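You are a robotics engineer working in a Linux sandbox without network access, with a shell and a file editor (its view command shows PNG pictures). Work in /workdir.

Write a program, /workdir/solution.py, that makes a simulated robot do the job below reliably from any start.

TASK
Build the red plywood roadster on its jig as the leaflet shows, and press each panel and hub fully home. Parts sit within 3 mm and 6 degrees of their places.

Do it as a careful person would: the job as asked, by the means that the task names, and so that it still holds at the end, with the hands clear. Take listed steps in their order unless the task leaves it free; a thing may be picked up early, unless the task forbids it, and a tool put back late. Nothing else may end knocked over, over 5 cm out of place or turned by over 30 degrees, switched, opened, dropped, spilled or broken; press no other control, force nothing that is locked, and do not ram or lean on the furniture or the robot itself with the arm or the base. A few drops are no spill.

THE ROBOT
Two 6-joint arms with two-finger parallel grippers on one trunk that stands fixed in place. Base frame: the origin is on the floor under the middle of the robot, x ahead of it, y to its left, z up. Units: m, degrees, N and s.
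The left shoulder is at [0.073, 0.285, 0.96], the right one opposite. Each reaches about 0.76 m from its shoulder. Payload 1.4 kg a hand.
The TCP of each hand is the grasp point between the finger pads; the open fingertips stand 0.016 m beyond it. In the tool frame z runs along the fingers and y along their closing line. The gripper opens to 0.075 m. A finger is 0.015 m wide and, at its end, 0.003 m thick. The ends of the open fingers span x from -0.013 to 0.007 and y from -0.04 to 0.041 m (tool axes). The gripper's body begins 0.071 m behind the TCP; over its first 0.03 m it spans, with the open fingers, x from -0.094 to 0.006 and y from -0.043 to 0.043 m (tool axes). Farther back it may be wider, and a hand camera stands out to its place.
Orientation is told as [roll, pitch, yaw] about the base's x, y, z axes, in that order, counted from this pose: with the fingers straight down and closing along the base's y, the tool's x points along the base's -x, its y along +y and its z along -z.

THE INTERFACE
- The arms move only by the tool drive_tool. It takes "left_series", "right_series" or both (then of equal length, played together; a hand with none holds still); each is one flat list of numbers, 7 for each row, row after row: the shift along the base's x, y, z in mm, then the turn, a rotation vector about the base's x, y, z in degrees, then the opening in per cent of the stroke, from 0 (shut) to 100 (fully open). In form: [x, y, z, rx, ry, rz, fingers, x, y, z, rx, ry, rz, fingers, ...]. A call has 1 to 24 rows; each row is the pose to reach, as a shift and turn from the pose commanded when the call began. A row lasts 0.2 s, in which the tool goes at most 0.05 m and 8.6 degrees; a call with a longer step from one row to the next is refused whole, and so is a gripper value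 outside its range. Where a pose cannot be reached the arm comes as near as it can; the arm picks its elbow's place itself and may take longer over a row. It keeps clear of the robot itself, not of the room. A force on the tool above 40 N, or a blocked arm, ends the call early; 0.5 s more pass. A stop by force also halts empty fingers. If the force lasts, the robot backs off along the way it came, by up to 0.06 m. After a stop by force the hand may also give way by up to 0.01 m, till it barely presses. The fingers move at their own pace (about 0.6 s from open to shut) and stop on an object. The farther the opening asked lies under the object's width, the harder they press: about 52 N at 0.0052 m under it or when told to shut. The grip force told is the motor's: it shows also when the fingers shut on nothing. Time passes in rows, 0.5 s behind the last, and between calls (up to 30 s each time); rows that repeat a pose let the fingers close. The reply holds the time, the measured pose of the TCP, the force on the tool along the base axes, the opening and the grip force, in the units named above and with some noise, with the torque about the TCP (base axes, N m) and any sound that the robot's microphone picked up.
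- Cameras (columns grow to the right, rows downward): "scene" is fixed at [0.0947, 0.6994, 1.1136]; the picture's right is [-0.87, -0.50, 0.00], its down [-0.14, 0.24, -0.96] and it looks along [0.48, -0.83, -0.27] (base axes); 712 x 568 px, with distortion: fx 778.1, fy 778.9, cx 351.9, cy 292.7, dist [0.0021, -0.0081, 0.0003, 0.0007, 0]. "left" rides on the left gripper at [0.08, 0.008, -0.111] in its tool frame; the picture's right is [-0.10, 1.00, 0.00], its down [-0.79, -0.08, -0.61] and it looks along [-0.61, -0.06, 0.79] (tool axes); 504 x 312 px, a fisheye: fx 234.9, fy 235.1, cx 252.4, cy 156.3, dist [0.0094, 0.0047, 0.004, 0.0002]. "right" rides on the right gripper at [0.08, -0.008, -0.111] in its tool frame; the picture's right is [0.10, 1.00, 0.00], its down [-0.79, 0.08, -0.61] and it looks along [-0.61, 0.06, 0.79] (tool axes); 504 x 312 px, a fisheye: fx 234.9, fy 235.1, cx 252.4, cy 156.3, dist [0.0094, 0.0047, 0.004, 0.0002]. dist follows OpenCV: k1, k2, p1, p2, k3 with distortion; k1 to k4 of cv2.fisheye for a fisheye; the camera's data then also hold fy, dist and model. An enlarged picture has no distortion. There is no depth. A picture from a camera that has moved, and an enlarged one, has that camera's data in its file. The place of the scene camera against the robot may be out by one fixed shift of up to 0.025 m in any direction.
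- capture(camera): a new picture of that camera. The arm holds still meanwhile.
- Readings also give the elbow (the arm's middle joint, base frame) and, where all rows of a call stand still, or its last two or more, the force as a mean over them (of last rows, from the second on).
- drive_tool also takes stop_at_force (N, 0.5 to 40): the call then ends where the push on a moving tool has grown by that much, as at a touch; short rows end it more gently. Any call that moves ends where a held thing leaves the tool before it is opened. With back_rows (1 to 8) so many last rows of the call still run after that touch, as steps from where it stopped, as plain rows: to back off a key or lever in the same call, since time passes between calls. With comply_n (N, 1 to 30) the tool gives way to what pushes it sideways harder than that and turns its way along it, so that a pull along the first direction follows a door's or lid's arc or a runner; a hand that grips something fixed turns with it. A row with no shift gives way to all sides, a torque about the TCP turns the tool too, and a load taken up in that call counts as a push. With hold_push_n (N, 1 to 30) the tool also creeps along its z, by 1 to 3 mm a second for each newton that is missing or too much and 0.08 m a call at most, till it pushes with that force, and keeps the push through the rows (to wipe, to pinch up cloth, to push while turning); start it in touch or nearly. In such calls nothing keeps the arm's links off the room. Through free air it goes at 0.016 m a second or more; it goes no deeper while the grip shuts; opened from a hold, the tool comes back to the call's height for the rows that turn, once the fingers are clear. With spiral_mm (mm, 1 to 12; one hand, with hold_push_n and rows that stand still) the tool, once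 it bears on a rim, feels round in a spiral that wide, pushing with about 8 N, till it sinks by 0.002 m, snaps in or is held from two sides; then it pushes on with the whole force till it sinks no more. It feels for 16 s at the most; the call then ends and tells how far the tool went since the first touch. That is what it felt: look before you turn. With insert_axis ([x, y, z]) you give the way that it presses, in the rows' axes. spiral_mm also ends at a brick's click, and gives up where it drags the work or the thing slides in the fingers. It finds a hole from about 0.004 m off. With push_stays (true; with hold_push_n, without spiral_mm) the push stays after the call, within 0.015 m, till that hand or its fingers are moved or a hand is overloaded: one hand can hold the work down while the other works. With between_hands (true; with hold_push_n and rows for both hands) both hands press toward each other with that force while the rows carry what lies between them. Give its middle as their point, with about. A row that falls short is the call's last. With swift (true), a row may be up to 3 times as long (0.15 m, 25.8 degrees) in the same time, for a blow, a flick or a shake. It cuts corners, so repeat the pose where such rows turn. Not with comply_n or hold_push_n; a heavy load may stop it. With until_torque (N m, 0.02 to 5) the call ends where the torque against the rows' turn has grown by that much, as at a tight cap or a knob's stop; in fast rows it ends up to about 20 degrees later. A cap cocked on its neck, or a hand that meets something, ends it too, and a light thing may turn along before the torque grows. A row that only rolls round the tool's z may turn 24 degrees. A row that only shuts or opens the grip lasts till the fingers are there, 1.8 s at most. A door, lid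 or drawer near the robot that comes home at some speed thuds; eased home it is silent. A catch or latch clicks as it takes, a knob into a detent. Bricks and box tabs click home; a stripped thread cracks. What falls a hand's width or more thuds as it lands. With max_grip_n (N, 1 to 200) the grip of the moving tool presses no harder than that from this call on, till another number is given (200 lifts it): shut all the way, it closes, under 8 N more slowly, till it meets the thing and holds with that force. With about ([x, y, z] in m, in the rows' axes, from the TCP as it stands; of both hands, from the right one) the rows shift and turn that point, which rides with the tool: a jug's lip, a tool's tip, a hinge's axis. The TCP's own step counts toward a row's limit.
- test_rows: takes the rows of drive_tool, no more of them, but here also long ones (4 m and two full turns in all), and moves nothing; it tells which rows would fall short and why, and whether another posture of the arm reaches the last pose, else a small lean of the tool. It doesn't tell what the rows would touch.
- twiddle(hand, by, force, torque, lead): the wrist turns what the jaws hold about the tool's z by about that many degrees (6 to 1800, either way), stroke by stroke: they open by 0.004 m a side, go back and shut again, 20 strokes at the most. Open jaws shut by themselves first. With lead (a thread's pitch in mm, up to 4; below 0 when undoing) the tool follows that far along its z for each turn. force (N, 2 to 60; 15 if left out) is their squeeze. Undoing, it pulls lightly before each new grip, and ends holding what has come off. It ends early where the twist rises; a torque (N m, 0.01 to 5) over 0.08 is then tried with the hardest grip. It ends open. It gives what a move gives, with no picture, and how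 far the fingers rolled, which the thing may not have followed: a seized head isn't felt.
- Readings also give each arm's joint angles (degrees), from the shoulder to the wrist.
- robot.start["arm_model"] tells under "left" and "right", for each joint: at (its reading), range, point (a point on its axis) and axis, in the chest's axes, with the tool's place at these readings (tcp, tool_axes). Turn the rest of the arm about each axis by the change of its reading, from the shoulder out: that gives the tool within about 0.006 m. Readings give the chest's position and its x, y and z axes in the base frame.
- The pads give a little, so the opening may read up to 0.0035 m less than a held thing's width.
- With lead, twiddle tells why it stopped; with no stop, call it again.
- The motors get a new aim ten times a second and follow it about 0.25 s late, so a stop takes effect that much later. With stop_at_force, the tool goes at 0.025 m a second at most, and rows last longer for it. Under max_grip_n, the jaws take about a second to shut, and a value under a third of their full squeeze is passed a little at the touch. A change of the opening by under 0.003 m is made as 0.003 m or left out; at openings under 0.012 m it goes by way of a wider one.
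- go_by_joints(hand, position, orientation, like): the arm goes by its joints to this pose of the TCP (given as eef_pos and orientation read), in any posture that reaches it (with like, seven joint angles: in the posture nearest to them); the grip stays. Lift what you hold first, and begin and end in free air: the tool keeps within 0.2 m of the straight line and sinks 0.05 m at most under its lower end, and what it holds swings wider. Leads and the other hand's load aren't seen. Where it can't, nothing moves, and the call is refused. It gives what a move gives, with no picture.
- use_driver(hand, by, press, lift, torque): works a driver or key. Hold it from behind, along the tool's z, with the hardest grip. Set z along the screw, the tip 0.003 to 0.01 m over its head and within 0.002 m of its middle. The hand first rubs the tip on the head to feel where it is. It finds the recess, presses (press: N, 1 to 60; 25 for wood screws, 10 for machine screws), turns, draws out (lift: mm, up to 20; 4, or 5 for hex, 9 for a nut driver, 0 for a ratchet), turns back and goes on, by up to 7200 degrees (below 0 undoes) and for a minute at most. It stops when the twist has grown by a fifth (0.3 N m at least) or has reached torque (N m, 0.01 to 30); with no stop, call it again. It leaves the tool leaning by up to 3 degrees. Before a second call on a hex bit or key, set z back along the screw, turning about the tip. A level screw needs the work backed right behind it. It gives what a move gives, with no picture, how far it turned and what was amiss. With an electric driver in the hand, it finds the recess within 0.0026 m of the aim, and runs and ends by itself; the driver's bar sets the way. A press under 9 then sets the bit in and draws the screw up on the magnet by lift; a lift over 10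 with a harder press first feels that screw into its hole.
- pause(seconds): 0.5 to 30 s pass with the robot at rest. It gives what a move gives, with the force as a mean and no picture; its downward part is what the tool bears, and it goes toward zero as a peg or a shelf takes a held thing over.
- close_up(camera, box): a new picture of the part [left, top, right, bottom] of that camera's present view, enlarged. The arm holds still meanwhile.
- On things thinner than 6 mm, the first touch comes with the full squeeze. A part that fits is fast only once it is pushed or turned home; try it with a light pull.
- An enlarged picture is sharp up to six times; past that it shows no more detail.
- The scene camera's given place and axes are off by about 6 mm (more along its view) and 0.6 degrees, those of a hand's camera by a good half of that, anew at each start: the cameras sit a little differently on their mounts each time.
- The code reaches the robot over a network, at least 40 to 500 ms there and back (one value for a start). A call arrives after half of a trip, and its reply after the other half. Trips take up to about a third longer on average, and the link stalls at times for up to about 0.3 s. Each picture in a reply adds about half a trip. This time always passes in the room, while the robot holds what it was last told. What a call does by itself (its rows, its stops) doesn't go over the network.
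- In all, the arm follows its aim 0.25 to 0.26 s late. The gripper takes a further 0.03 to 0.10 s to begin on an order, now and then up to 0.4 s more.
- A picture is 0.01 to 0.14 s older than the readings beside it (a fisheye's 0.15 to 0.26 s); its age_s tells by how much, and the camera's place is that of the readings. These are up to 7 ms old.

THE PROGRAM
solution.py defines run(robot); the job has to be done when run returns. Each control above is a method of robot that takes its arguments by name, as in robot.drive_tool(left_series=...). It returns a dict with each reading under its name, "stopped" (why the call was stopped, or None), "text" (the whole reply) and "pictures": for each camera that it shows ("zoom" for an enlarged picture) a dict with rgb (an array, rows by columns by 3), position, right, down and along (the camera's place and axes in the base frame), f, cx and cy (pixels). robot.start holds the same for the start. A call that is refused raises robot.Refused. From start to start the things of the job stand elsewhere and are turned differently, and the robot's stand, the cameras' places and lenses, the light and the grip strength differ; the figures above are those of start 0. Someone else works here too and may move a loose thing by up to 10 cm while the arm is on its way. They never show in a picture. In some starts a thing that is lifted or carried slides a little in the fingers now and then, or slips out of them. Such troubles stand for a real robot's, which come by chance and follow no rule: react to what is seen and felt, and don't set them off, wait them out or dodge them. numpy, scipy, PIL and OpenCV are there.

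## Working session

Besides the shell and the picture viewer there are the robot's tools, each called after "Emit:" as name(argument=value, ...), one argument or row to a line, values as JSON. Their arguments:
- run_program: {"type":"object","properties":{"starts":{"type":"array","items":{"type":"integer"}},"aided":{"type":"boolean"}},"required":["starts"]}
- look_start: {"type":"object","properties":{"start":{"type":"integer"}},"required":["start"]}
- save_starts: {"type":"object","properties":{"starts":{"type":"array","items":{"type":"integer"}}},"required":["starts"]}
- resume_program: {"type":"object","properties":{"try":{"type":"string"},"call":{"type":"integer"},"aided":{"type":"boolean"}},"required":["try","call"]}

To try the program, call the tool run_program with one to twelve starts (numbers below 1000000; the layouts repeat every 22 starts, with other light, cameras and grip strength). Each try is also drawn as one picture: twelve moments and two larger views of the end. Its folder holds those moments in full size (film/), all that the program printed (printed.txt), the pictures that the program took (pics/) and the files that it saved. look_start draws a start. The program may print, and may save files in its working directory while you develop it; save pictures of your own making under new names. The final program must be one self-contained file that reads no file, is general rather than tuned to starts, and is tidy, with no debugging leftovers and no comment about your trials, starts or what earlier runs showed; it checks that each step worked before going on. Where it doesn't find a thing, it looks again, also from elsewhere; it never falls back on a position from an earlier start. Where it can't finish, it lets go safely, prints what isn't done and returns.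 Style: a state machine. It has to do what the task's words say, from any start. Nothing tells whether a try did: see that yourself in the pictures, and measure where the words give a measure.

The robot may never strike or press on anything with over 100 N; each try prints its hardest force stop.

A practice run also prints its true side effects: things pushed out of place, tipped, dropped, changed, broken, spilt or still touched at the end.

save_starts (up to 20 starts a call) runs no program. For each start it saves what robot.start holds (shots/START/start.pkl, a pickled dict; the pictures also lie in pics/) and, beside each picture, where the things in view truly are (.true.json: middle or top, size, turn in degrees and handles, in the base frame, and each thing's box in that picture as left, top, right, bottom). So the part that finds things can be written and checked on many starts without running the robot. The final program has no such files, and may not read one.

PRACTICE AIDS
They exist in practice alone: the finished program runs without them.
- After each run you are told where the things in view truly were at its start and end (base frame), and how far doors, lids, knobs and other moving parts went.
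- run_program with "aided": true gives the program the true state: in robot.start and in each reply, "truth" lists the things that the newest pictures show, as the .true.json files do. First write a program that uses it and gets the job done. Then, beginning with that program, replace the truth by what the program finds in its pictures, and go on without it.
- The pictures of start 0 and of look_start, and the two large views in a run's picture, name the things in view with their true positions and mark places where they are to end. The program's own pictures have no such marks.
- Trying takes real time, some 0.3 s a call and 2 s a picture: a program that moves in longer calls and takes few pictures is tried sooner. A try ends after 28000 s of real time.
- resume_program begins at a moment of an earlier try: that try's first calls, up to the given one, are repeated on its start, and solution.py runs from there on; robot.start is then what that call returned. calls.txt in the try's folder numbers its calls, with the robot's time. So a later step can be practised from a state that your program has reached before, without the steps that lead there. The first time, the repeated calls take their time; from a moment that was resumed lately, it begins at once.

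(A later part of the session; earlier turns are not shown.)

```bash
cd /workdir; cat src/40_vision.py src/45_search.py src/47_stray.py src/50_world.py
```

```text
# ------------------------------------------------------------------------------------------------------------ vision

def tones(rgb):
    """Brightness and two colour ratios, on a scale that shade and colour cast only shift."""
    red, green, blue = np.moveaxis(np.log(np.maximum(rgb, 0) + 12.0), -1, 0)
    return np.stack([(red + green + blue) * 0.25, red - green, (blue - green) * 0.8], -1)


def agreement(seen, expected):
    """From 0 to 1: how well a change of tones across an edge agrees with the expected one."""
    seen_size, expected_size = norm(seen) + 1e-6, norm(expected) + 1e-6
    cosine = np.sum(seen * expected, -1) / (seen_size * expected_size)
    ratio = np.minimum(np.minimum(seen_size / expected_size * 1.8, expected_size / seen_size * 2.5), 1)
    return np.clip((cosine - 0.2) / 0.65, 0, 1) * ratio


class View:
    """A picture, with the camera that took it."""

    def __init__(self, picture, camera):
        self.camera = camera
        self.rgb = cv2.GaussianBlur(np.asarray(picture["rgb"], np.float32), (0, 0), 0.7)
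        self.size = np.array(self.rgb.shape[1::-1])
        self.focal = np.array([picture["f"], picture.get("fy", picture["f"])])
        self.centre = np.array([picture["cx"], picture["cy"]]) - 0.5
        self.bend = np.r_[np.asarray(picture["dist"])[::-1], 1] if picture.get("model") == "fisheye" else None

    def project(self, points):
        local = apply(inverse(self.camera.pose), points)
        if self.bend is None:
            return self.centre + self.focal * local[..., :2] / np.maximum(local[..., 2:], 1)
        angle = np.arctan2(norm(local[..., :2]), local[..., 2])[..., None]
        return self.centre + self.focal * unit(local[..., :2]) * angle * np.polyval(self.bend, angle ** 2)

    def rays(self, pixels):
        flat = (pixels - self.centre) / self.focal
        if self.bend is None:
            local = unit(np.c_[flat, np.ones(len(flat))])
        else:
            angle = radius = norm(flat)[:, None]
            for _ in range(5):
                angle = radius / np.polyval(self.bend, np.minimum(angle, 1.4) ** 2)
            local = np.c_[unit(flat) * np.sin(angle), np.cos(angle)]
        return local @ self.camera.pose[:3, :3].T

    def shows(self, pixels, margin=4):
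        inside = (pixels > margin).all(-1) & (pixels < self.size - 1 - margin).all(-1)
        return inside if self.bend is None else inside & (norm((pixels - self.centre) / self.focal) < 1.05)

    def sample(self, pixels, picture=None):
        pixels = pixels.astype(np.float32)
        return cv2.remap(self.rgb if picture is None else picture, pixels[..., 0], pixels[..., 1], cv2.INTER_LINEAR,
                         borderMode=cv2.BORDER_REPLICATE)


class Outline:
    """Points on the edges of some bodies that a view should show, with the change of tones expected across each."""

    def __init__(self, view, scene, bodies, gap=2.0, fine=False, cell=4):
        origin = view.camera.pose[:3, 3]
        kept = [body.shape.sharp | (not fine) for body in bodies]
        points = np.vstack([apply(body.pose, body.shape.points[keep]) for body, keep in zip(bodies, kept)])
        tangents = np.vstack([body.shape.tangents[keep] @ body.pose[:3, :3].T for body, keep in zip(bodies, kept)])
        owners = np.repeat(np.arange(len(bodies)), [keep.sum() for keep in kept])
        pixels = view.project(points)
        chosen = np.flatnonzero(view.shows(pixels))
        rays = points[chosen] - origin
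        chosen = chosen[cast(scene, origin, unit(rays))[0] > norm(rays) - 0.4]
        along = view.project(points[chosen] + tangents[chosen]) - pixels[chosen]
        across = unit(along)[:, ::-1] * (1, -1)
        keys = np.c_[pixels[chosen] // cell, np.round(np.arctan2(across[:, 1], across[:, 0]) % np.pi * 1.5)]
        first = np.unique(keys, axis=0, return_index=True)[1]
        chosen, across = chosen[first], across[first]

        offsets = np.array([-1.25, -0.4, 0.4, 1.25]) * gap
        probes = pixels[chosen, None] + offsets[:, None] * across[:, None]
        _, colour, normal, _ = cast(scene, origin, view.rays(probes.reshape(-1, 2)))
        tone = tones(shaded(colour, normal)).reshape(-1, 4, 3)
        step = tone[:, 2] - tone[:, 1]
        clutter = norm(tone[:, 0] - tone[:, 1]) + norm(tone[:, 3] - tone[:, 2])
        good = (norm(step) > 0.2) & (clutter < 0.5 * norm(step)) & (colour.reshape(-1, 4) != NOTHING).all(1)
        if not any(body.shape.slabs[0].face == HAND for body in bodies):
            good &= (colour.reshape(-1, 4) != HAND).all(1)
        chosen = chosen[good]

        self.view, self.gap = view, gap
        self.points, self.pixels, self.owners = points[chosen], pixels[chosen], owners[chosen]
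        self.across, self.step = across[good], step[good]
        self.weights = np.clip(norm(self.step) / 0.7, 0, 1)
        self.slopes = np.stack([view.project(self.points + axis) - self.pixels for axis in (X, Y, Z)], -1)

    def flow(self, pivot):
        """How each point moves in the picture when the bodies shift and turn about the pivot."""
        return np.concatenate([self.slopes, np.radians(np.cross((self.points - pivot)[:, None], self.slopes))], -1)

    def search(self, reach, count=4):
        """Finds the likeliest edges in the picture within reach of each point: their offsets and agreements."""
        margin = int(np.ceil(self.gap)) + 1
        steps = np.arange(-reach - margin, reach + margin + 1)
        line = self.pixels[:, None] + steps[:, None] * self.across[:, None]
        along = self.across[:, None, ::-1] * (1, -1)
        profile = sum(self.view.sample(line + side * along) for side in (-1, 0, 1)) / 3
        slope = norm(np.gradient(profile, axis=1))
        before, here, after = (slope[:, margin + k:len(steps) - margin + k] for k in (-1, 0, 1))
        tone, span = tones(profile), margin - 1
        seen = tone[:, margin + span:len(steps) - margin + span] - tone[:, margin - span:-margin - span]
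        score = agreement(seen, self.step[:, None]) * ((here >= before) & (here > after))
        score *= self.view.shows(line[:, margin:-margin], 2)
        offset = steps[margin:-margin] + np.clip(0.5 * (after - before) / (2 * here - before - after + 1e-6), -1, 1)
        best = np.argsort(-score, axis=1)[:, :count]
        self.offsets, self.scores = np.take_along_axis(offset, best, 1), np.take_along_axis(score, best, 1)
        return self

    def matches(self, tolerance):
        return (self.scores * np.exp(-0.5 * (self.offsets / tolerance) ** 2)).max(1)


def settle(outlines, pivot, doubt, done, start, widths):
    """The motion that brings outlines onto the edges found, given the doubt about a pose already moved by done."""
    rows = np.vstack([np.einsum("ni,nij->nj", outline.across, outline.flow(pivot)) for outline in outlines])
    offsets, scores, weights = (np.concatenate([getattr(outline, name) for outline in outlines])
                                for name in ("offsets", "scores", "weights"))
    prior, motion = np.linalg.inv(doubt), start
    worth = weights * min(0.3, 25 / weights.sum())
    for width in widths:
        misses = offsets - (rows @ motion)[:, None]
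        belief = scores * np.exp(-0.5 * (misses / width) ** 2)
        belief *= (worth / (belief.sum(1) + 0.15) / (0.5 * width) ** 2)[:, None]
        information = rows.T @ (rows * belief.sum(1)[:, None]) + prior
        motion = motion + np.linalg.solve(information, rows.T @ (belief * misses).sum(1) - prior @ (motion + done))
    misses = offsets - (rows @ motion)[:, None]
    quality = np.average((scores * np.exp(-0.5 * (misses / 1.2) ** 2)).max(1), weights=weights)
    return motion, quality, np.linalg.inv(information)


def first_guesses(outline, pivot, doubt, count):
    """Motions under which a whole outline lies on like edges of the picture, searched as wide as the doubt goes."""
    view, chosen = outline.view, np.random.default_rng(0).permutation(len(outline.pixels))[:260]
    flow, across, weights = outline.flow(pivot)[chosen], outline.across[chosen], outline.weights[chosen]
    mean = flow.mean(0)
    scatter = mean @ doubt @ mean.T
    gain = doubt @ mean.T @ np.linalg.inv(scatter)
    rest = doubt - gain @ mean @ doubt
    draws = np.random.default_rng(1).multivariate_normal(np.zeros(6), rest, 16, check_valid="ignore")
    strain = np.sqrt(np.mean(np.einsum("nij,kj->kni", flow, draws) ** 2))
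    reach = 2.6 * np.sqrt(np.diag(scatter)) + 2
    stride = max(1.5, reach.max() / 18)
    draws = np.vstack([np.zeros(6), draws[:int(np.clip(8 * (strain / stride - 0.5), 0, 16))]])
    grid = np.stack(np.meshgrid(*[np.arange(-r, r + stride, stride) for r in reach]), -1).reshape(-1, 2)
    distance = np.einsum("ni,ij,nj->n", grid, np.linalg.inv(scatter + np.eye(2)), grid)
    grid, distance = grid[distance < 9], distance[distance < 9]
    tone, span = tones(cv2.GaussianBlur(view.rgb, (0, 0), 0.45 * stride)), max(1.5, 0.9 * stride)
    found = []
    for draw in draws:
        pixels = (outline.pixels[chosen] + flow @ draw)[:, None] + grid
        seen = view.sample(pixels + span * across[:, None], tone) - view.sample(pixels - span * across[:, None], tone)
        score = weights @ agreement(seen, outline.step[chosen, None]) / weights.sum() - 0.004 * distance
        for _ in range(3):
            best = score.argmax()
            found.append((score[best], draw + gain @ grid[best]))
            score[norm(grid - grid[best]) < 2.5 * stride] = -1
    found.sort(key=lambda guess: -guess[0])
    return [motion for _, motion in found[:count]], stride


class Fit:
    """How well bodies matched a picture, on how much edge, and the doubt that is left."""

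    def __init__(self, quality=0.0, support=0.0, doubt=None):
        self.quality, self.support, self.doubt, self.surprise = quality, support, doubt, 0.0


def align(views, scene, bodies, move, pivot, doubt, guesses=3):
    """Matches bodies to views. move(pose) is to displace the bodies against the cameras by that pose."""

    def outlines(reach, fine):
        found = [Outline(view, scene, bodies, 1.5 if view.bend is not None else 2.0, fine) for view in views]
        return [outline.search(reach) for outline in found if len(outline.pixels) > 5]

    def refine(done, reach, widths, fine):
        found = outlines(reach, fine)
        if not found:
            return done, Fit()
        motion, quality, left = settle(found, pivot, doubt, done, np.zeros(6), widths)
        move(twist(motion, pivot))
        return done + motion, Fit(quality, sum(outline.weights.sum() for outline in found), left)

    found = outlines(2, False)
    if not found:
        return Fit()
    starts, stride = first_guesses(max(found, key=lambda outline: len(outline.pixels)), pivot, doubt, guesses)
    width = max(2.5, 1.3 * stride)
    trials = []
    for start in starts:
        move(twist(start, pivot))
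        done, fit = refine(start, int(2.5 * width), np.geomspace(width, 1.2, 14), False)
        move(inverse(twist(done - start, pivot) @ twist(start, pivot)))
        trials.append((fit.quality - 0.004 * done @ np.linalg.solve(doubt, done), done))
        if fit.quality > 0.72:
            break
    done = max(trials, key=lambda trial: trial[0])[1]
    move(twist(done, pivot))
    done, fit = refine(done, 6, np.geomspace(2.5, 1.0, 10), False)
    done, fit = refine(done, 3, np.geomspace(1.3, 0.8, 6), all(view.bend is None for view in views))
    fit.surprise = done @ np.linalg.solve(doubt, done)
    return fit


# ------------------------------------------------------------------------------------------------------------ search

CELL, REGION = 3.0, (270, 840, -620, 620)


def colour_map(view, scene, height):
    """A map of the level at a height over the bare table, seen from above: which surface each cell looks like."""
    xs, ys = np.arange(REGION[0], REGION[1], CELL), np.arange(REGION[2], REGION[3], CELL)
    points = np.stack(np.meshgrid(xs, ys, [height], indexing="ij"), -1)[:, :, 0]
    pixels = view.project(points)
    origin = view.camera.pose[:3, 3]
    shown = view.shows(pixels)
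    shown[shown] = cast(scene, origin, unit(points[shown] - origin))[1] == TABLE
    tone = tones(view.sample(pixels))
    nominal = tones(COLOURS)
    tone -= np.median(tone[shown & (tone[..., 1] < -0.3)], 0) * (1, 0, 0) - nominal[TABLE] * (1, 0, 0)
    kinds = np.array([TABLE, PALE, BEECH, BURNT, RED, BLACK, WHITE])
    nearest = kinds[norm((tone[:, :, None] - nominal[kinds]) * (0.7, 1, 1)).argmin(-1)]
    nearest[tone[..., 1] < -0.35] = TABLE
    cloth = cv2.erode((view.shows(pixels) & (tone[..., 1] < -0.35)).astype(np.uint8), np.ones((3, 3)))
    top = cv2.fillConvexPoly(np.zeros_like(cloth), cv2.convexHull(cv2.findNonZero(cloth)), 1) > 0
    return np.where(shown & top, nearest, NOTHING)


def places(colours, size, inside, outside, count):
    """The likeliest poses on the table of a rectangle, by the worth of each colour inside it and round it."""
    worth = np.zeros((2, len(COLOURS)), np.float32)
    for row, values in zip(worth, (inside, outside)):
        row[list(values)] = list(values.values())
    layers = np.dstack([worth[0][colours], worth[1][colours]])
    side = int(np.hypot(*colours.shape))
    inner = tuple(int(length / CELL) | 1 for length in size[::-1])
    outer = tuple(length + 8 for length in inner)
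    found = []
    for yaw in range(0, 180, 6):
        matrix = cv2.getRotationMatrix2D((colours.shape[1] / 2, colours.shape[0] / 2), -yaw, 1)
        matrix[:, 2] += (side - colours.shape[1]) / 2, (side - colours.shape[0]) / 2
        turned = cv2.warpAffine(layers, matrix, (side, side))
        within, around = cv2.blur(turned, inner), cv2.blur(turned[..., 1], outer)
        share = np.prod(inner) / np.prod(outer)
        score = within[..., 0] + 0.6 * (around - share * within[..., 1]) / (1 - share)
        for _ in range(count):
            _, best, _, spot = cv2.minMaxLoc(score)
            column, row = cv2.invertAffineTransform(matrix) @ (*spot, 1)
            found.append((best, REGION[0] + row * CELL, REGION[2] + column * CELL, yaw))
            cv2.circle(score, spot, min(inner), -9, -1)
    chosen = []
    for score, x, y, yaw in sorted(found, reverse=True):
        if score > 0.3 and all(np.hypot(x - other[0], y - other[1]) > 0.6 * min(size) for other in chosen):
            chosen.append((x, y, yaw))
    return [shift(x, y, TABLE_HEIGHT) @ turn(yaw * Z) for x, y, yaw in chosen[:count]]


class Look:
    """What a thing looks like from above: a rectangle at a height, and the worth of each colour in and round it.
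    A match counts from some support and quality on."""

    def __init__(self, size, height, support, inside, outside, quality=0.58):
        self.size, self.height, self.support, self.quality = size, TABLE_HEIGHT + height, support, quality
        self.inside, self.outside = {TABLE: -1, **inside}, {TABLE: 1, **outside}


LOOKS = {
    "jig": Look((236, 72), FLOOR_HEIGHT, 120, {PALE: 1, WHITE: 0.6, BEECH: 0.3, BURNT: 0.3},
                {PALE: -1, WHITE: -1, BEECH: 0.3, BURNT: 0.3}),
    "wheel rack": Look((112, 220), 16, 150, {BEECH: 1, BURNT: 0.9, PALE: 0.5, BLACK: 0.9}, {BEECH: -0.5}),
    "panel rack": Look((104, 210), 18, 200, {BEECH: 1, BURNT: 0.9, PALE: 0.6, RED: 0.5, BLACK: 0.5}, {BEECH: -0.5}),
    "side rack": Look((70, 260), 18, 150, {RED: 1.6, BEECH: 0.7, BURNT: 0.6, PALE: 0.3},
                      {BEECH: -0.5, RED: -0.5, WHITE: -0.3}),
    "cover stand": Look((89, 56), 20, 45, {RED: 1, WHITE: 1, PALE: 0.5, BURNT: 0.2},
                        {RED: -1, WHITE: -1, BEECH: -0.5}, 0.7),
    "deck stand": Look((80, 56), 20, 45, {RED: 1, BLACK: 0.6, BURNT: 0.4}, {RED: -1, WHITE: -1, BEECH: -0.5}, 0.7),
}
class Clues:
    """How much each pixel of a view speaks for each colour, rather than for what is known to lie there."""

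    def __init__(self, view, scene):
        self.view, self.origin, self.stride = view, view.camera.pose[:3, 3], 1 if view.bend is not None else 2
        pixels = np.stack(np.meshgrid(*(np.arange(0.0, length, self.stride) for length in view.size)), -1)
        self.rays = view.rays(pixels.reshape(-1, 2)).reshape(*pixels.shape[:2], 3)
        depth, colour, normal, _ = cast(scene, self.origin, self.rays.reshape(-1, 3))
        self.depth = depth.reshape(pixels.shape[:2])
        seen, known = tones(view.sample(pixels)), tones(shaded(colour, normal)).reshape(self.rays.shape)
        cloth = view.shows(pixels) & (seen[..., 1] < -0.35)
        top = cv2.fillConvexPoly(np.zeros(cloth.shape, np.uint8), cv2.convexHull(np.argwhere(cloth)[:, ::-1]), 1) > 0
        valid = top & ~np.isin(colour, (NOTHING, HAND)).reshape(top.shape)
        seen -= np.median((seen - known)[valid], 0)
        stress = (0.5, 1, 1)
        odd = np.min([norm((seen - np.roll(known, step, (0, 1))) * stress)
                      for step in itertools.product((-2, 0, 2), repeat=2)], 0)
        unlike = norm((seen[:, :, None] - tones(0.92 * COLOURS)) * stress)
        self.worth = np.clip((odd[..., None] - unlike) / 0.25, -1, 1) * valid[..., None]

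    def spots(self, colour, count, random):
        """Random points over the surfaces where a colour shows that does not belong there."""
        odds = np.maximum(cv2.blur(self.worth[..., colour], (5, 5)), 0).ravel() ** 3 + 1e-12
        chosen = random.choice(odds.size, count, p=odds / odds.sum())
        depths = np.minimum(self.depth.ravel()[chosen], 2000) - 3 - random.exponential(10, count)
        return self.origin + self.rays.reshape(-1, 3)[chosen] * depths[:, None]

    def score(self, points, colours, normals):
        """How well coloured points on some planes fit the view."""
        cells = np.clip(np.round(self.view.project(points) / self.stride), 0, np.array(self.depth.shape[::-1]) - 1)
        columns, rows = np.moveaxis(cells.astype(int), -1, 0)
        rays = points - self.origin
        shown = norm(rays) < self.depth[rows, columns] + 4
        facing = np.abs(np.sum(unit(rays[:, 0]) * normals, 1))
        return np.mean(self.worth[rows, columns, colours] * shown, 1) * (facing + 0.15)


def stray_poses(clues, shape, count):
    """The likeliest poses of a part that lies anywhere and anyhow, by hill climbing from many guesses."""
    random, slab = np.random.default_rng(0), shape.slabs[0]
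    points = random.uniform(slab.low, slab.high, (260, 3)) * (1, 1, 0)
    colours = slab.colour_at(points[:, :2])
    middle = (slab.low + slab.high) / 2
    points, colours = (points - middle)[colours > 0][:130], colours[colours > 0][:130]

    def scores(spots, turns):
        axes = turns.as_matrix()
        placed = spots[:, None] + points @ axes.transpose(0, 2, 1)
        lowest = placed[..., 2].min(1) - TABLE_HEIGHT - slab.half
        fit = sum(clue.score(placed, colours, axes[..., 2]) for clue in clues)
        return fit - np.maximum(0.002 * lowest, -0.1 * lowest) - (spots[:, 0] > LEAFLET_X)

    spots = np.vstack([clue.spots(slab.face, 1500, random) for clue in clues])
    tilts = random.uniform(-90, 90, len(spots)).clip(0) + random.choice((0, 180), len(spots))
    yaws = random.uniform(0, 360, (2, len(spots)))
    turns = Rotation.from_euler("zxz", np.c_[yaws[0], tilts, yaws[1]], degrees=True)
    best = np.argsort(-scores(spots, turns))[:120]
    for size in np.geomspace(1, 0.05, 22):
        spots, turns = np.repeat(spots[best], 12, 0), turns[np.repeat(best, 12)]
        steps = size * random.normal(size=(len(spots), 6)) * (random.random((len(spots), 6)) < 0.5)
        steps[::12] = 0
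        spots, turns = spots + 0.35 * shape.radius * steps[:, :3], Rotation.from_rotvec(0.5 * steps[:, 3:]) * turns
        values = scores(spots, turns)
        best = np.arange(0, len(spots), 12) + values.reshape(-1, 12).argmax(1)
        best = best[np.argsort(-values[best])][:int(30 + 90 * size)]
    found = []
    for index in best[values[best] > 0.2]:
        pose = frame(*turns[index].as_matrix().T[:2], spots[index]) @ shift(-middle) @ inverse(slab.pose)
        if all(norm(difference(pose, other) * (1, 1, 1, 0.4, 0.4, 0.4)) > 12 for other in found):
            found.append(pose)
    return found[:count]
# ------------------------------------------------------------------------------------------------------------- world

class World:
    """The bodies known so far, with one covariance over the errors of their poses, each in the body's own frame."""

    def __init__(self):
        self.bodies, self.covariance = [], np.zeros((0, 0))
        self.table = self.add(Body("table", SHAPES["table"]))

    @property
    def scene(self):
        return [body for body in self.bodies if body.shape is not None]

    def add(self, body, shifts=0, turns=0):
        self.bodies.append(body)
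        self.covariance = np.pad(self.covariance, (0, 6))
        self.blur(body, shifts, turns)
        return body

    def remove(self, body):
        for child in self.carried(body):
            self.remove(child)
        self.covariance = np.delete(np.delete(self.covariance, self.rows(body), 0), self.rows(body), 1)
        self.bodies.remove(body)

    def state(self):
        return [(body, dict(vars(body))) for body in self.bodies], self.covariance.copy()

    def restore(self, state):
        for body, values in state[0]:
            vars(body).update(values)
        self.covariance = state[1].copy()

    def carried(self, carrier):
        return [body for body in self.bodies if body.carrier is carrier]

    def rows(self, body):
        start = 6 * self.bodies.index(body)
        return slice(start, start + 6)

    def blur(self, body, shifts, turns, keep=1.0):
        """Adds doubt about a body's pose along and about its own axes, keeping a share of what was known."""
        rows = self.rows(body)
        self.covariance[rows] *= keep
        self.covariance[:, rows] *= keep
        self.covariance[rows, rows] += spread(shifts, turns)

    def shake(self, body, about, shifts, turns):
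        """Adds doubt about a body's pose along and about the axes of another pose."""
        link = np.linalg.inv(body.effect(about[:3, 3]))
        self.covariance[self.rows(body), self.rows(body)] += link @ spread(shifts, turns, about) @ link.T

    def loosen(self, body, shifts, turns, keep):
        """Lets a body that wanders round its usual pose forget part of where it was."""
        body.local = moved(body.usual, keep * difference(body.local, body.usual))
        self.blur(body, *(np.sqrt(1 - keep ** 2) * np.asarray(size) for size in (shifts, turns)), keep)

    def put(self, body, carrier, pose, shifts=0.05, turns=0.05):
        body.carrier = carrier
        body.pose = pose
        self.blur(body, shifts, turns, keep=0)

    def effect(self, body, pivot):
        """How the errors of a body and its carriers move the body, as a motion about the pivot."""
        matrix = np.zeros((6, len(self.covariance)))
        while body is not None:
            matrix[:, self.rows(body)] = body.effect(pivot)
            body = body.carrier
        return matrix

    def doubt(self, body, against, pivot):
        link = self.effect(body, pivot) - self.effect(against, pivot)
        return link @ self.covariance @ link.T + spread(0.05, 0.02), link

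    def match(self, views, anchor, bodies=None):
        """Matches a body, or some that it carries, to views from one camera. Nothing is changed yet."""
        bodies, camera = bodies or [anchor], views[0].camera
        local, pivot = anchor.local, np.mean([body.middle for body in bodies], 0)

        def move(pose):
            anchor.pose = pose @ anchor.pose

        fit = align(views, self.scene, bodies, move, pivot, self.doubt(anchor, camera, pivot)[0])
        fit.anchor, fit.camera, fit.pivot, fit.seen = anchor, camera, pivot, inverse(camera.pose) @ anchor.pose
        anchor.local = local
        return fit

    def accept(self, fit):
        """Shares out what a match has shown among all the poses that were in doubt."""
        doubt, link = self.doubt(fit.anchor, fit.camera, fit.pivot)
        gain = self.covariance @ link.T @ np.linalg.inv(doubt)
        about = shift(fit.pivot)
        for _ in range(3):
            motion = difference(fit.camera.pose @ fit.seen @ inverse(fit.anchor.pose) @ about, about)
            for body, error in zip(self.bodies, (gain @ motion).reshape(-1, 6)):
                if error.any():
                    body.correct(error)
        self.covariance -= gain @ (doubt - fit.doubt) @ gain.T
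        self.covariance = (self.covariance + self.covariance.T) / 2
```

```bash
cd /workdir; cat src/55_kinematics.py src/60_arm.py
```

```text
# -------------------------------------------------------------------------------------------------------- kinematics

SIDES = {"left": 1, "right": -1}
LOWEST, HIGHEST = np.array([-148, -88, 2, -88, 2, -118.0]), np.array([173, 118, 175, 88, 178, 118.0])
SHOULDER, UPPER_ARM, FOREARM, WRIST, TOOL = np.array([60, 300, 960.0]), 264, (245, 0, 60), 74, (166.3, 0, -44)
STRAIGHT = np.degrees(np.arctan2(FOREARM[2], FOREARM[0]))
FLANGE = frame(-Z, Y, TOOL)
DOWN = frame(-X, Y)


def links(side, joints):
    """The poses of an arm's six joints, and of its TCP."""
    swing = shift(SHOULDER * (1, side, 1)) @ turn(-side * joints[0] * Z)
    shoulder = swing @ shift(20, 0, 0) @ turn(joints[1] * Y)
    elbow = shoulder @ shift(0, 0, UPPER_ARM) @ turn((joints[2] - 90) * Y)
    pitch = elbow @ shift(FOREARM) @ turn(joints[3] * Y)
    yaw = pitch @ shift(WRIST, 0, 0) @ turn(side * (joints[4] - 90) * Z)
    roll = yaw @ turn(-side * joints[5] * X)
    return np.array([swing, shoulder, elbow, pitch, yaw, roll, roll @ FLANGE])


def forward(side, joints):
    return links(side, joints)[-1]


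def jacobian(side, joints, point):
    """The shift of a point that rides with the tool, and its turn, for one degree of each joint."""
    poses = links(side, joints)[:6]
    axes = poses[np.arange(6), :3, [2, 1, 1, 1, 2, 0]] * np.array([-side, 1, 1, 1, side, -side])[:, None]
    return np.c_[np.radians(np.cross(axes, point - poses[:, :3, 3])), axes].T


def backward(side, poses):
    """The joints for one pose or many, NaN where the arm is too short."""
    across, along, position = poses[..., :3, 0], poses[..., :3, 2], poses[..., :3, 3]
    x, y, z = np.moveaxis(position - TOOL[0] * along + TOOL[2] * across - SHOULDER * (1, side, 1), -1, 0)
    swing = np.arctan2(y, x)
    out = np.stack([np.cos(swing), np.sin(swing), 0 * swing], -1)
    aside = np.cross(Z, out)
    yaw = np.arcsin(np.clip(np.sum(along * aside, -1), -1, 1))
    pitch = (np.arctan2(-along[..., 2], np.sum(along * out, -1)) + np.pi / 2) % (2 * np.pi) - np.pi / 2
    radius, height = np.hypot(x, y) - 20 - WRIST * np.cos(pitch), z + WRIST * np.sin(pitch)
    length = norm(FOREARM)
    cosine = (radius ** 2 + height ** 2 - UPPER_ARM ** 2 - length ** 2) / (2 * UPPER_ARM * length)
    bend = np.arccos(np.where(np.abs(cosine) < 1, cosine, np.nan))
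    lean = np.arctan2(radius, height) - np.arctan2(length * np.sin(bend), UPPER_ARM + length * cosine)
    up = out * np.sin(pitch)[..., None] + Z * np.cos(pitch)[..., None]
    roll = np.arctan2(np.sum(poses[..., :3, 1] * up, -1), -np.sum(across * up, -1))
    joints = np.stack([-side * swing, lean, bend, pitch - lean - bend, side * yaw, -side * roll], -1)
    return np.degrees(joints) + (0, 0, STRAIGHT, 90 - STRAIGHT, 90, 0)


def slack(joints):
    """How many degrees the joints are from a limit, a stretched elbow or a folded wrist."""
    margins = np.minimum(joints - LOWEST, HIGHEST - joints) - (0, 0, STRAIGHT + 4, 0, 10, 0)
    return np.nan_to_num(margins.min(-1), nan=-99)


class Linkage(Body):
    """The end of an arm on its stand. Its errors are the offsets of the six joints from their readings."""

    def __init__(self, side, stand, joints, reading):
        super().__init__("linkage", None, carrier=stand)
        self.side, self.offsets = side, np.zeros(6)
        self.read(joints, reading)

    def at(self, joints):
        return forward(self.side, joints + self.offsets)

    def read(self, joints, reading):
        self.joints, self.reading = joints, reading
        self.local = self.at(joints) @ inverse(forward(self.side, joints)) @ reading

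    def effect(self, pivot):
        stand = self.carrier.pose
        rates = jacobian(self.side, self.joints + self.offsets, apply(inverse(stand), pivot))
        return np.kron(np.eye(2), stand[:3, :3]) @ rates

    def correct(self, error):
        self.offsets = self.offsets + error
        self.read(self.joints, self.reading)
# --------------------------------------------------------------------------------------------------------------- arm

STROKE, ROW_SHIFT, ROW_TURN, ROWS = 75.0, 48.0, 8.3, 24
STIFFNESS = np.radians([80, 80, 80, 10, 10, 10]) * 1000
PULSE_GAIN = np.array([0.9, 1.0, 1.0, 0.7, 0.7, 0.7])
PULSE_NOISE = np.array([0.08, 0.14, 0.14, 0.11, 0.11, 0.11])
PLAY, PINCH = (1.2, 0.25), np.array([1.0, 0.0, 11.0])
SMOOTH = np.array([True, False, False, True, True, True])


class Trouble(Exception):
    """A step did not work out."""


def burden(joints):
    """A factor on each joint's friction: the shoulder's grows as the arm leans out."""
    return 1 + np.eye(6)[1] * (0.63 * np.sin(np.radians(np.maximum(joints, -20))) - 0.45)


def camera_pose(picture):
    down = unit(np.asarray(picture["down"], float))
    return frame(unit(np.cross(down, picture["along"])), down, np.asarray(picture["position"]) * 1000)


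class Eye:
    """A camera."""

    def __init__(self, rig, name, camera):
        self.rig, self.name, self.camera = rig, name, camera
        self.lens = View(rig.robot.start["pictures"][name], camera)

    def picture(self, points):
        """A new picture: the whole of it, or enlarged round some points."""
        if points is None:
            return self.rig.call("capture", camera=self.name)["pictures"][self.name]
        pixels, shape = np.clip(self.lens.project(points), 0, self.lens.size), np.array([1, 0.8 if self.name == "scene" else 1])
        half = shape * np.clip((np.ptp(pixels, axis=0) / shape).max() / 2 + 10, self.lens.size[0] / 12, self.lens.size[0] / 3.8)
        middle = np.clip((pixels.min(0) + pixels.max(0)) / 2, half, self.lens.size - half)
        box = np.round(np.r_[middle - half, middle + half]).astype(int).tolist()
        return self.rig.call("close_up", camera=self.name, box=box)["pictures"]["zoom"]

    def view(self, points=None):
        return View(self.picture(points), self.camera)


class Hand:
    """The solid parts of a gripper and its camera, riding on a frame."""

    def __init__(self, tool, side):
        self.tool = tool
        self.fingers = [Body(name, SHAPES[name], carrier=tool) for name in ("finger", "thumb")]
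        self.bodies = self.fingers + [Body("palm", SHAPES["palm"], carrier=tool),
                                      Body("mount", SHAPES["mount"], shift(0, 8 * side, 0), tool)]

    def spread(self, opening):
        for finger, sign in zip(self.fingers, (1, -1)):
            finger.local = shift(0, sign * opening / 2, 0)

    def at(self, pose, opening):
        self.tool.pose = pose
        self.spread(opening)
        return self.bodies


class Arm(Eye):
    """One arm, steered joint by joint. A joint stays behind its aim by a lag, and starts only beyond a threshold."""

    def __init__(self, rig, name):
        self.world, self.name, self.side, start = rig.world, name, SIDES[name], rig.robot.start
        self.joints = self.aim = np.delete(start[name + "_joint angles"], 2)
        self.stand = self.world.add(Body("stand", None))
        self.world.shake(self.stand, shift(SHOULDER * (1, self.side, 1)), (5, 3, 2), 0.5)
        self.linkage = self.world.add(Linkage(self.side, self.stand, self.joints, self.read_pose(start)),
                                      (1.0, 1.0, 1.0), (1.6, 1.6, 1.6))
        self.play = self.world.add(Body("play", None, carrier=self.linkage), *PLAY)
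        seat = shift(1, 0, -0.3) @ turn((0.35 * self.side, 0.78, 0))
        self.tool = self.world.add(Body("tool", None, seat, self.play), 0.6, 0.2)
        self.mount = inverse(self.linkage.reading) @ camera_pose(start["pictures"][name])
        super().__init__(rig, name, self.world.add(Body("camera", None, inverse(seat) @ self.mount, self.tool), 3, 0.4))
        self.jaws = self.world.add(Body("jaws", None, carrier=self.tool))
        self.hand, self.ghost = Hand(self.jaws, self.side), Hand(Body("ghost", None), self.side)
        self.limbs = [Body(name, SHAPES[name]) for name in ("forearm", "wrist")]
        for body in self.hand.bodies + self.limbs:
            self.world.add(body)
        self.lags = np.array([[0.4, 1.5, 0.8, 1.3, 1.0, 0.85], [0.4, 2.2, 1.25, 1.3, 1.0, 0.85]])
        self.thresholds = self.lags + 0.1
        self.opening, self.in_step, self.way_out = STROKE, False, []
        self.read(start)

    def read_pose(self, reply):
        pose = shift(np.asarray(reply[self.name + "_eef_pos"]) * 1000)
        pose[:3, :3] = Rotation.from_euler("xyz", reply[self.name + "_orientation"], degrees=True).as_matrix()
        return pose @ DOWN

    def read(self, reply):
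        joints = np.delete(reply[self.name + "_joint angles"], 2)
        travel = norm(joints - self.joints)
        if travel > 0.15:
            self.world.loosen(self.play, *PLAY, 0.95 * np.exp(-travel / 30))
        self.joints = joints
        self.linkage.read(joints, self.read_pose(reply))
        self.force = np.asarray(reply.get(self.name + "_mean force", reply[self.name + "_force"]), float)
        self.width = reply[self.name + "_grip_width"] * 1000
        self.hand.spread(self.width)
        for limb, pose in zip(self.limbs, links(self.side, joints + self.linkage.offsets)[2:]):
            limb.local = pose

    @property
    def load(self):
        return [body for body in self.world.carried(self.tool) if body.shape is not None]

    @property
    def empty(self):
        return self.width < 2

    @property
    def solids(self):
        return self.hand.bodies + self.limbs + self.load

    def joints_for(self, pose, body=None):
        """The joints that bring the tool, or a body that it carries, to a pose."""
        end = inverse(self.stand.pose) @ pose @ inverse((body or self.tool).pose) @ self.linkage.pose
        return backward(self.side, end) - self.linkage.offsets

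    def tool_at(self, joints):
        return self.stand.pose @ self.linkage.at(joints) @ self.play.local @ self.tool.local

    def phantom(self, joints, opening):
        """The solid parts of the arm and its load, as they would be at some joints."""
        bones = links(self.side, joints + self.linkage.offsets)[2:]
        return (self.ghost.at(self.tool_at(joints), opening)
                + [Body(limb.name, limb.shape, pose) for limb, pose in zip(self.limbs, bones)]
                + [Body(body.name, body.shape, body.local, self.ghost.tool) for body in self.load])

    def leaning(self, joints, senses):
        """The aim that keeps joints moving each in its sense, or at rest where the sense is 0."""
        return joints + burden(joints) * (self.lags[0] * (senses + 1) + self.lags[1] * (senses - 1)) / 2

    def send(self, aims, **options):
        """Plays aims, one a row, with more rows between those that lie far apart."""
        if not self.in_step:
            self.synchronise()
        dense = []
        for start, end in zip([self.aim] + list(aims), aims):
            step = difference(forward(self.side, end), forward(self.side, start))
            count = int(1.1 * max(norm(step[:3]) / ROW_SHIFT, norm(step[3:]) / ROW_TURN)) + 1
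            dense += list(np.linspace(start, end, count + 1)[1:])
        for first in range(0, len(dense), ROWS):
            origin, batch = forward(self.side, self.aim), dense[first:first + ROWS]
            rows = [np.r_[difference(forward(self.side, aim), origin), 100 * self.opening / STROKE] for aim in batch]
            reply = self.rig.call("drive_tool", **{self.name + "_series": np.ravel(rows).tolist()}, **options)
            self.aim = batch[-1]
            if reply["stopped"] or "out of reach" in reply["text"]:
                for arm in self.rig.arms:
                    arm.aim, arm.in_step = arm.joints, False
                raise Trouble(f"the {self.name} arm stopped: {reply['stopped'] or reply['text'].splitlines()[0]}")
        for arm in self.rig.arms:
            if arm.load and arm.empty:
                raise Trouble(f"the {arm.load[0].name} has slipped out of the fingers")

    def can_aim(self, aim):
        """Whether the robot would accept an aim, which it does not where that lies in its own body."""
        if not self.in_step:
            self.synchronise()
        row = np.r_[difference(forward(self.side, aim), forward(self.side, self.aim)), 100 * self.opening / STROKE]
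        return "every row is in reach" in self.rig.call("test_rows", **{self.name + "_series": row.tolist()})["text"]

    def synchronise(self):
        """Makes the aim known again, at the start and after a call that was cut short."""
        pose = forward(self.side, self.joints)
        angles = Rotation.from_matrix((pose @ DOWN)[:3, :3]).as_euler("xyz", degrees=True)
        self.aim = self.joints
        self.rig.call("go_by_joints", hand=self.name, position=(pose[:3, 3] / 1000).tolist(),
                      orientation=angles.tolist(), like=np.insert(self.joints, 2, 0).tolist())
        self.in_step = True

    def grip(self, opening, force=200):
        self.opening = float(np.clip(opening, 0, STROKE))
        self.send([self.aim] * (4 if force > 50 else 7), max_grip_n=force)

    def glide(self, path):
        """Follows a path of joints, one a row, leading each joint by its lag."""
        path = np.vstack([self.joints, path])
        moving = np.ptp(path, axis=0) > 0.25
        path = np.where(moving, path, self.joints)
        senses = np.clip(np.diff(path, axis=0) / 0.02, -1, 1)
        aims = [self.leaning(path[0], 0.8 * senses[0])] + list(self.leaning(path[1:], senses))
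        self.send(aims + [aims[-1]] * 3 + [self.leaning(path[-1], 0)] * 2)
        learnt = np.flatnonzero((np.abs(senses[-1]) == 1) & (np.ptp(path, axis=0) > 1))
        rows = (senses[-1, learnt] < 0).astype(int)
        missing = ((path[-1] - self.joints) * senses[-1])[learnt]
        self.lags[rows, learnt] = np.clip(self.lags[rows, learnt] + 0.3 * np.clip(missing, -0.6, 0.6), 0, 3.2)

    def path(self, poses, body):
        """The joints that take the tool, or a body that it carries, through some poses."""
        path = self.joints_for(np.array([(body or self.tool).pose, *poses]), body)
        if slack(path[1:]).min() < -3:
            raise Trouble(f"the {self.name} arm cannot reach that far")
        return path[1:] - path[0] + self.joints

    def move(self, goal, body=None, speed=60):
        """Takes the tool, or a body that it carries, along a straight line to a pose."""
        self.glide(self.path(line((body or self.tool).pose, goal, speed), body))

    def withdraw(self, offset, speed=60):
        """Shifts the tool by an offset, or by as much of it as is within reach."""
        poses = line(self.tool.pose, shift(offset) @ self.tool.pose, speed)
        poses = list(itertools.takewhile(lambda pose: slack(self.joints_for(pose)) > -2, poses))
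        if poses:
            self.glide(self.path(poses, None))

    def leave(self):
        """Goes back into free air by the way that was noted on coming."""
        while self.way_out:
            offset = self.way_out.pop(0)
            self.withdraw(offset, 25 + norm(offset))

    def bearing(self, poses, force, body=None, tolerance=None):
        """The aims that follow poses while the fingertips push with a force. Given a tolerance, the shoulder and the
        elbow, which move in jerks, stay at rest, and the other joints keep to the poses as well as they can."""
        steps, rates = self.path(poses, body) - self.joints, self.linkage.effect(apply(self.tool.pose, PINCH))
        onward = np.linalg.solve(rates, np.r_[unit(force), 0, 0, 0])
        if tolerance is not None:
            effects = whitening(tolerance) @ self.linkage.effect((body or self.tool).pose[:3, 3])
            instead = np.linalg.pinv(effects * SMOOTH) @ effects
            steps, onward = steps @ instead.T, instead @ onward
        senses = np.clip((np.diff(np.vstack([steps[:1], steps]), axis=0) + 0.2 * onward) / 0.01, -1, 1)
        return list(self.leaning(self.joints + steps, senses) + np.degrees(force @ rates[:3]) / STIFFNESS)

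    def relax(self):
        """Takes the load off the joints where they stand."""
        for _ in range(2):
            self.send(np.linspace(self.aim, self.leaning(self.joints, 0), 3)[[1, 2, 2]])

    def nudge(self, steps):
        """Moves some joints a little, by a short pulse beyond their thresholds."""
        start, senses, columns = self.joints, np.sign(steps), np.arange(6)
        rows, rest = (senses < 0).astype(int), self.leaning(start + steps, 0)
        thresholds = self.thresholds[rows, columns]
        pulse = np.where(senses, start + senses * burden(start) * thresholds + steps / PULSE_GAIN, rest)
        self.send([pulse, pulse, rest, rest])
        missing = (start + steps - self.joints) * senses
        missing += 0.08 * (np.abs(self.joints - start) < 0.05) * np.abs(senses)
        self.thresholds[rows, columns] = np.clip(thresholds + 0.5 * missing, 0, self.lags.max(0) + 1)

    def servo(self, goal, tolerance, body=None, tries=8):
        """Nudges as few joints as will do till a pose is met within a tolerance, which is given as a covariance.
        Tells how many nudges it made."""
        body, scale = body or self.tool, whitening(tolerance)
        for attempt in range(tries + 1):
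            error = scale @ difference(goal, body.pose)
            if norm(error) < 1 or attempt == tries:
                return attempt
            effects, options = scale @ self.linkage.effect(body.pose[:3, 3]), []
            for chosen in map(np.array, itertools.product((False, True), repeat=6)):
                if chosen.any():
                    matrix, steps = effects[:, chosen], np.zeros(6)
                    steps[chosen] = np.linalg.solve(matrix.T @ matrix + 0.02 * np.eye(chosen.sum()), matrix.T @ error)
                    noise = np.sum((matrix * (PULSE_NOISE + 0.1 * np.abs(steps))[chosen]) ** 2)
                    options.append((norm(error - effects @ steps) ** 2 + 0.25 * np.log1p(2 * noise), steps))
            steps = min(options, key=lambda option: option[0])[1]
            if np.abs(steps).max() > 1.5:
                self.glide(np.linspace(self.joints, self.joints + steps, 2 + int(np.abs(steps).max() / 2))[1:])
            else:
                self.nudge(steps)

    def view(self, points=None):
        picture = self.picture(points)
        self.world.loosen(self.play, *PLAY, 0.99)
        self.linkage.read(self.joints, camera_pose(picture) @ inverse(self.mount))
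        return View(picture, self.camera)


class Rig:
    """The robot with its two arms."""

    def __init__(self, robot, world):
        self.robot, self.world, self.snapped = robot, world, False
        self.arms = [Arm(self, name) for name in SIDES]
        camera = Body("camera", None, camera_pose(robot.start["pictures"]["scene"]))
        self.overseer = Eye(self, "scene", world.add(camera, 14, 0.6))

    def other(self, arm):
        return self.arms[arm is self.arms[0]]

    def call(self, control, **arguments):
        try:
            reply = getattr(self.robot, control)(**arguments)
        except self.robot.Refused as refusal:
            raise Trouble(f"{control} was refused: {refusal}") from None
        self.snapped |= "snap" in reply["text"]
        if "time" in reply:
            for arm in self.arms:
                arm.read(reply)
        return reply
```

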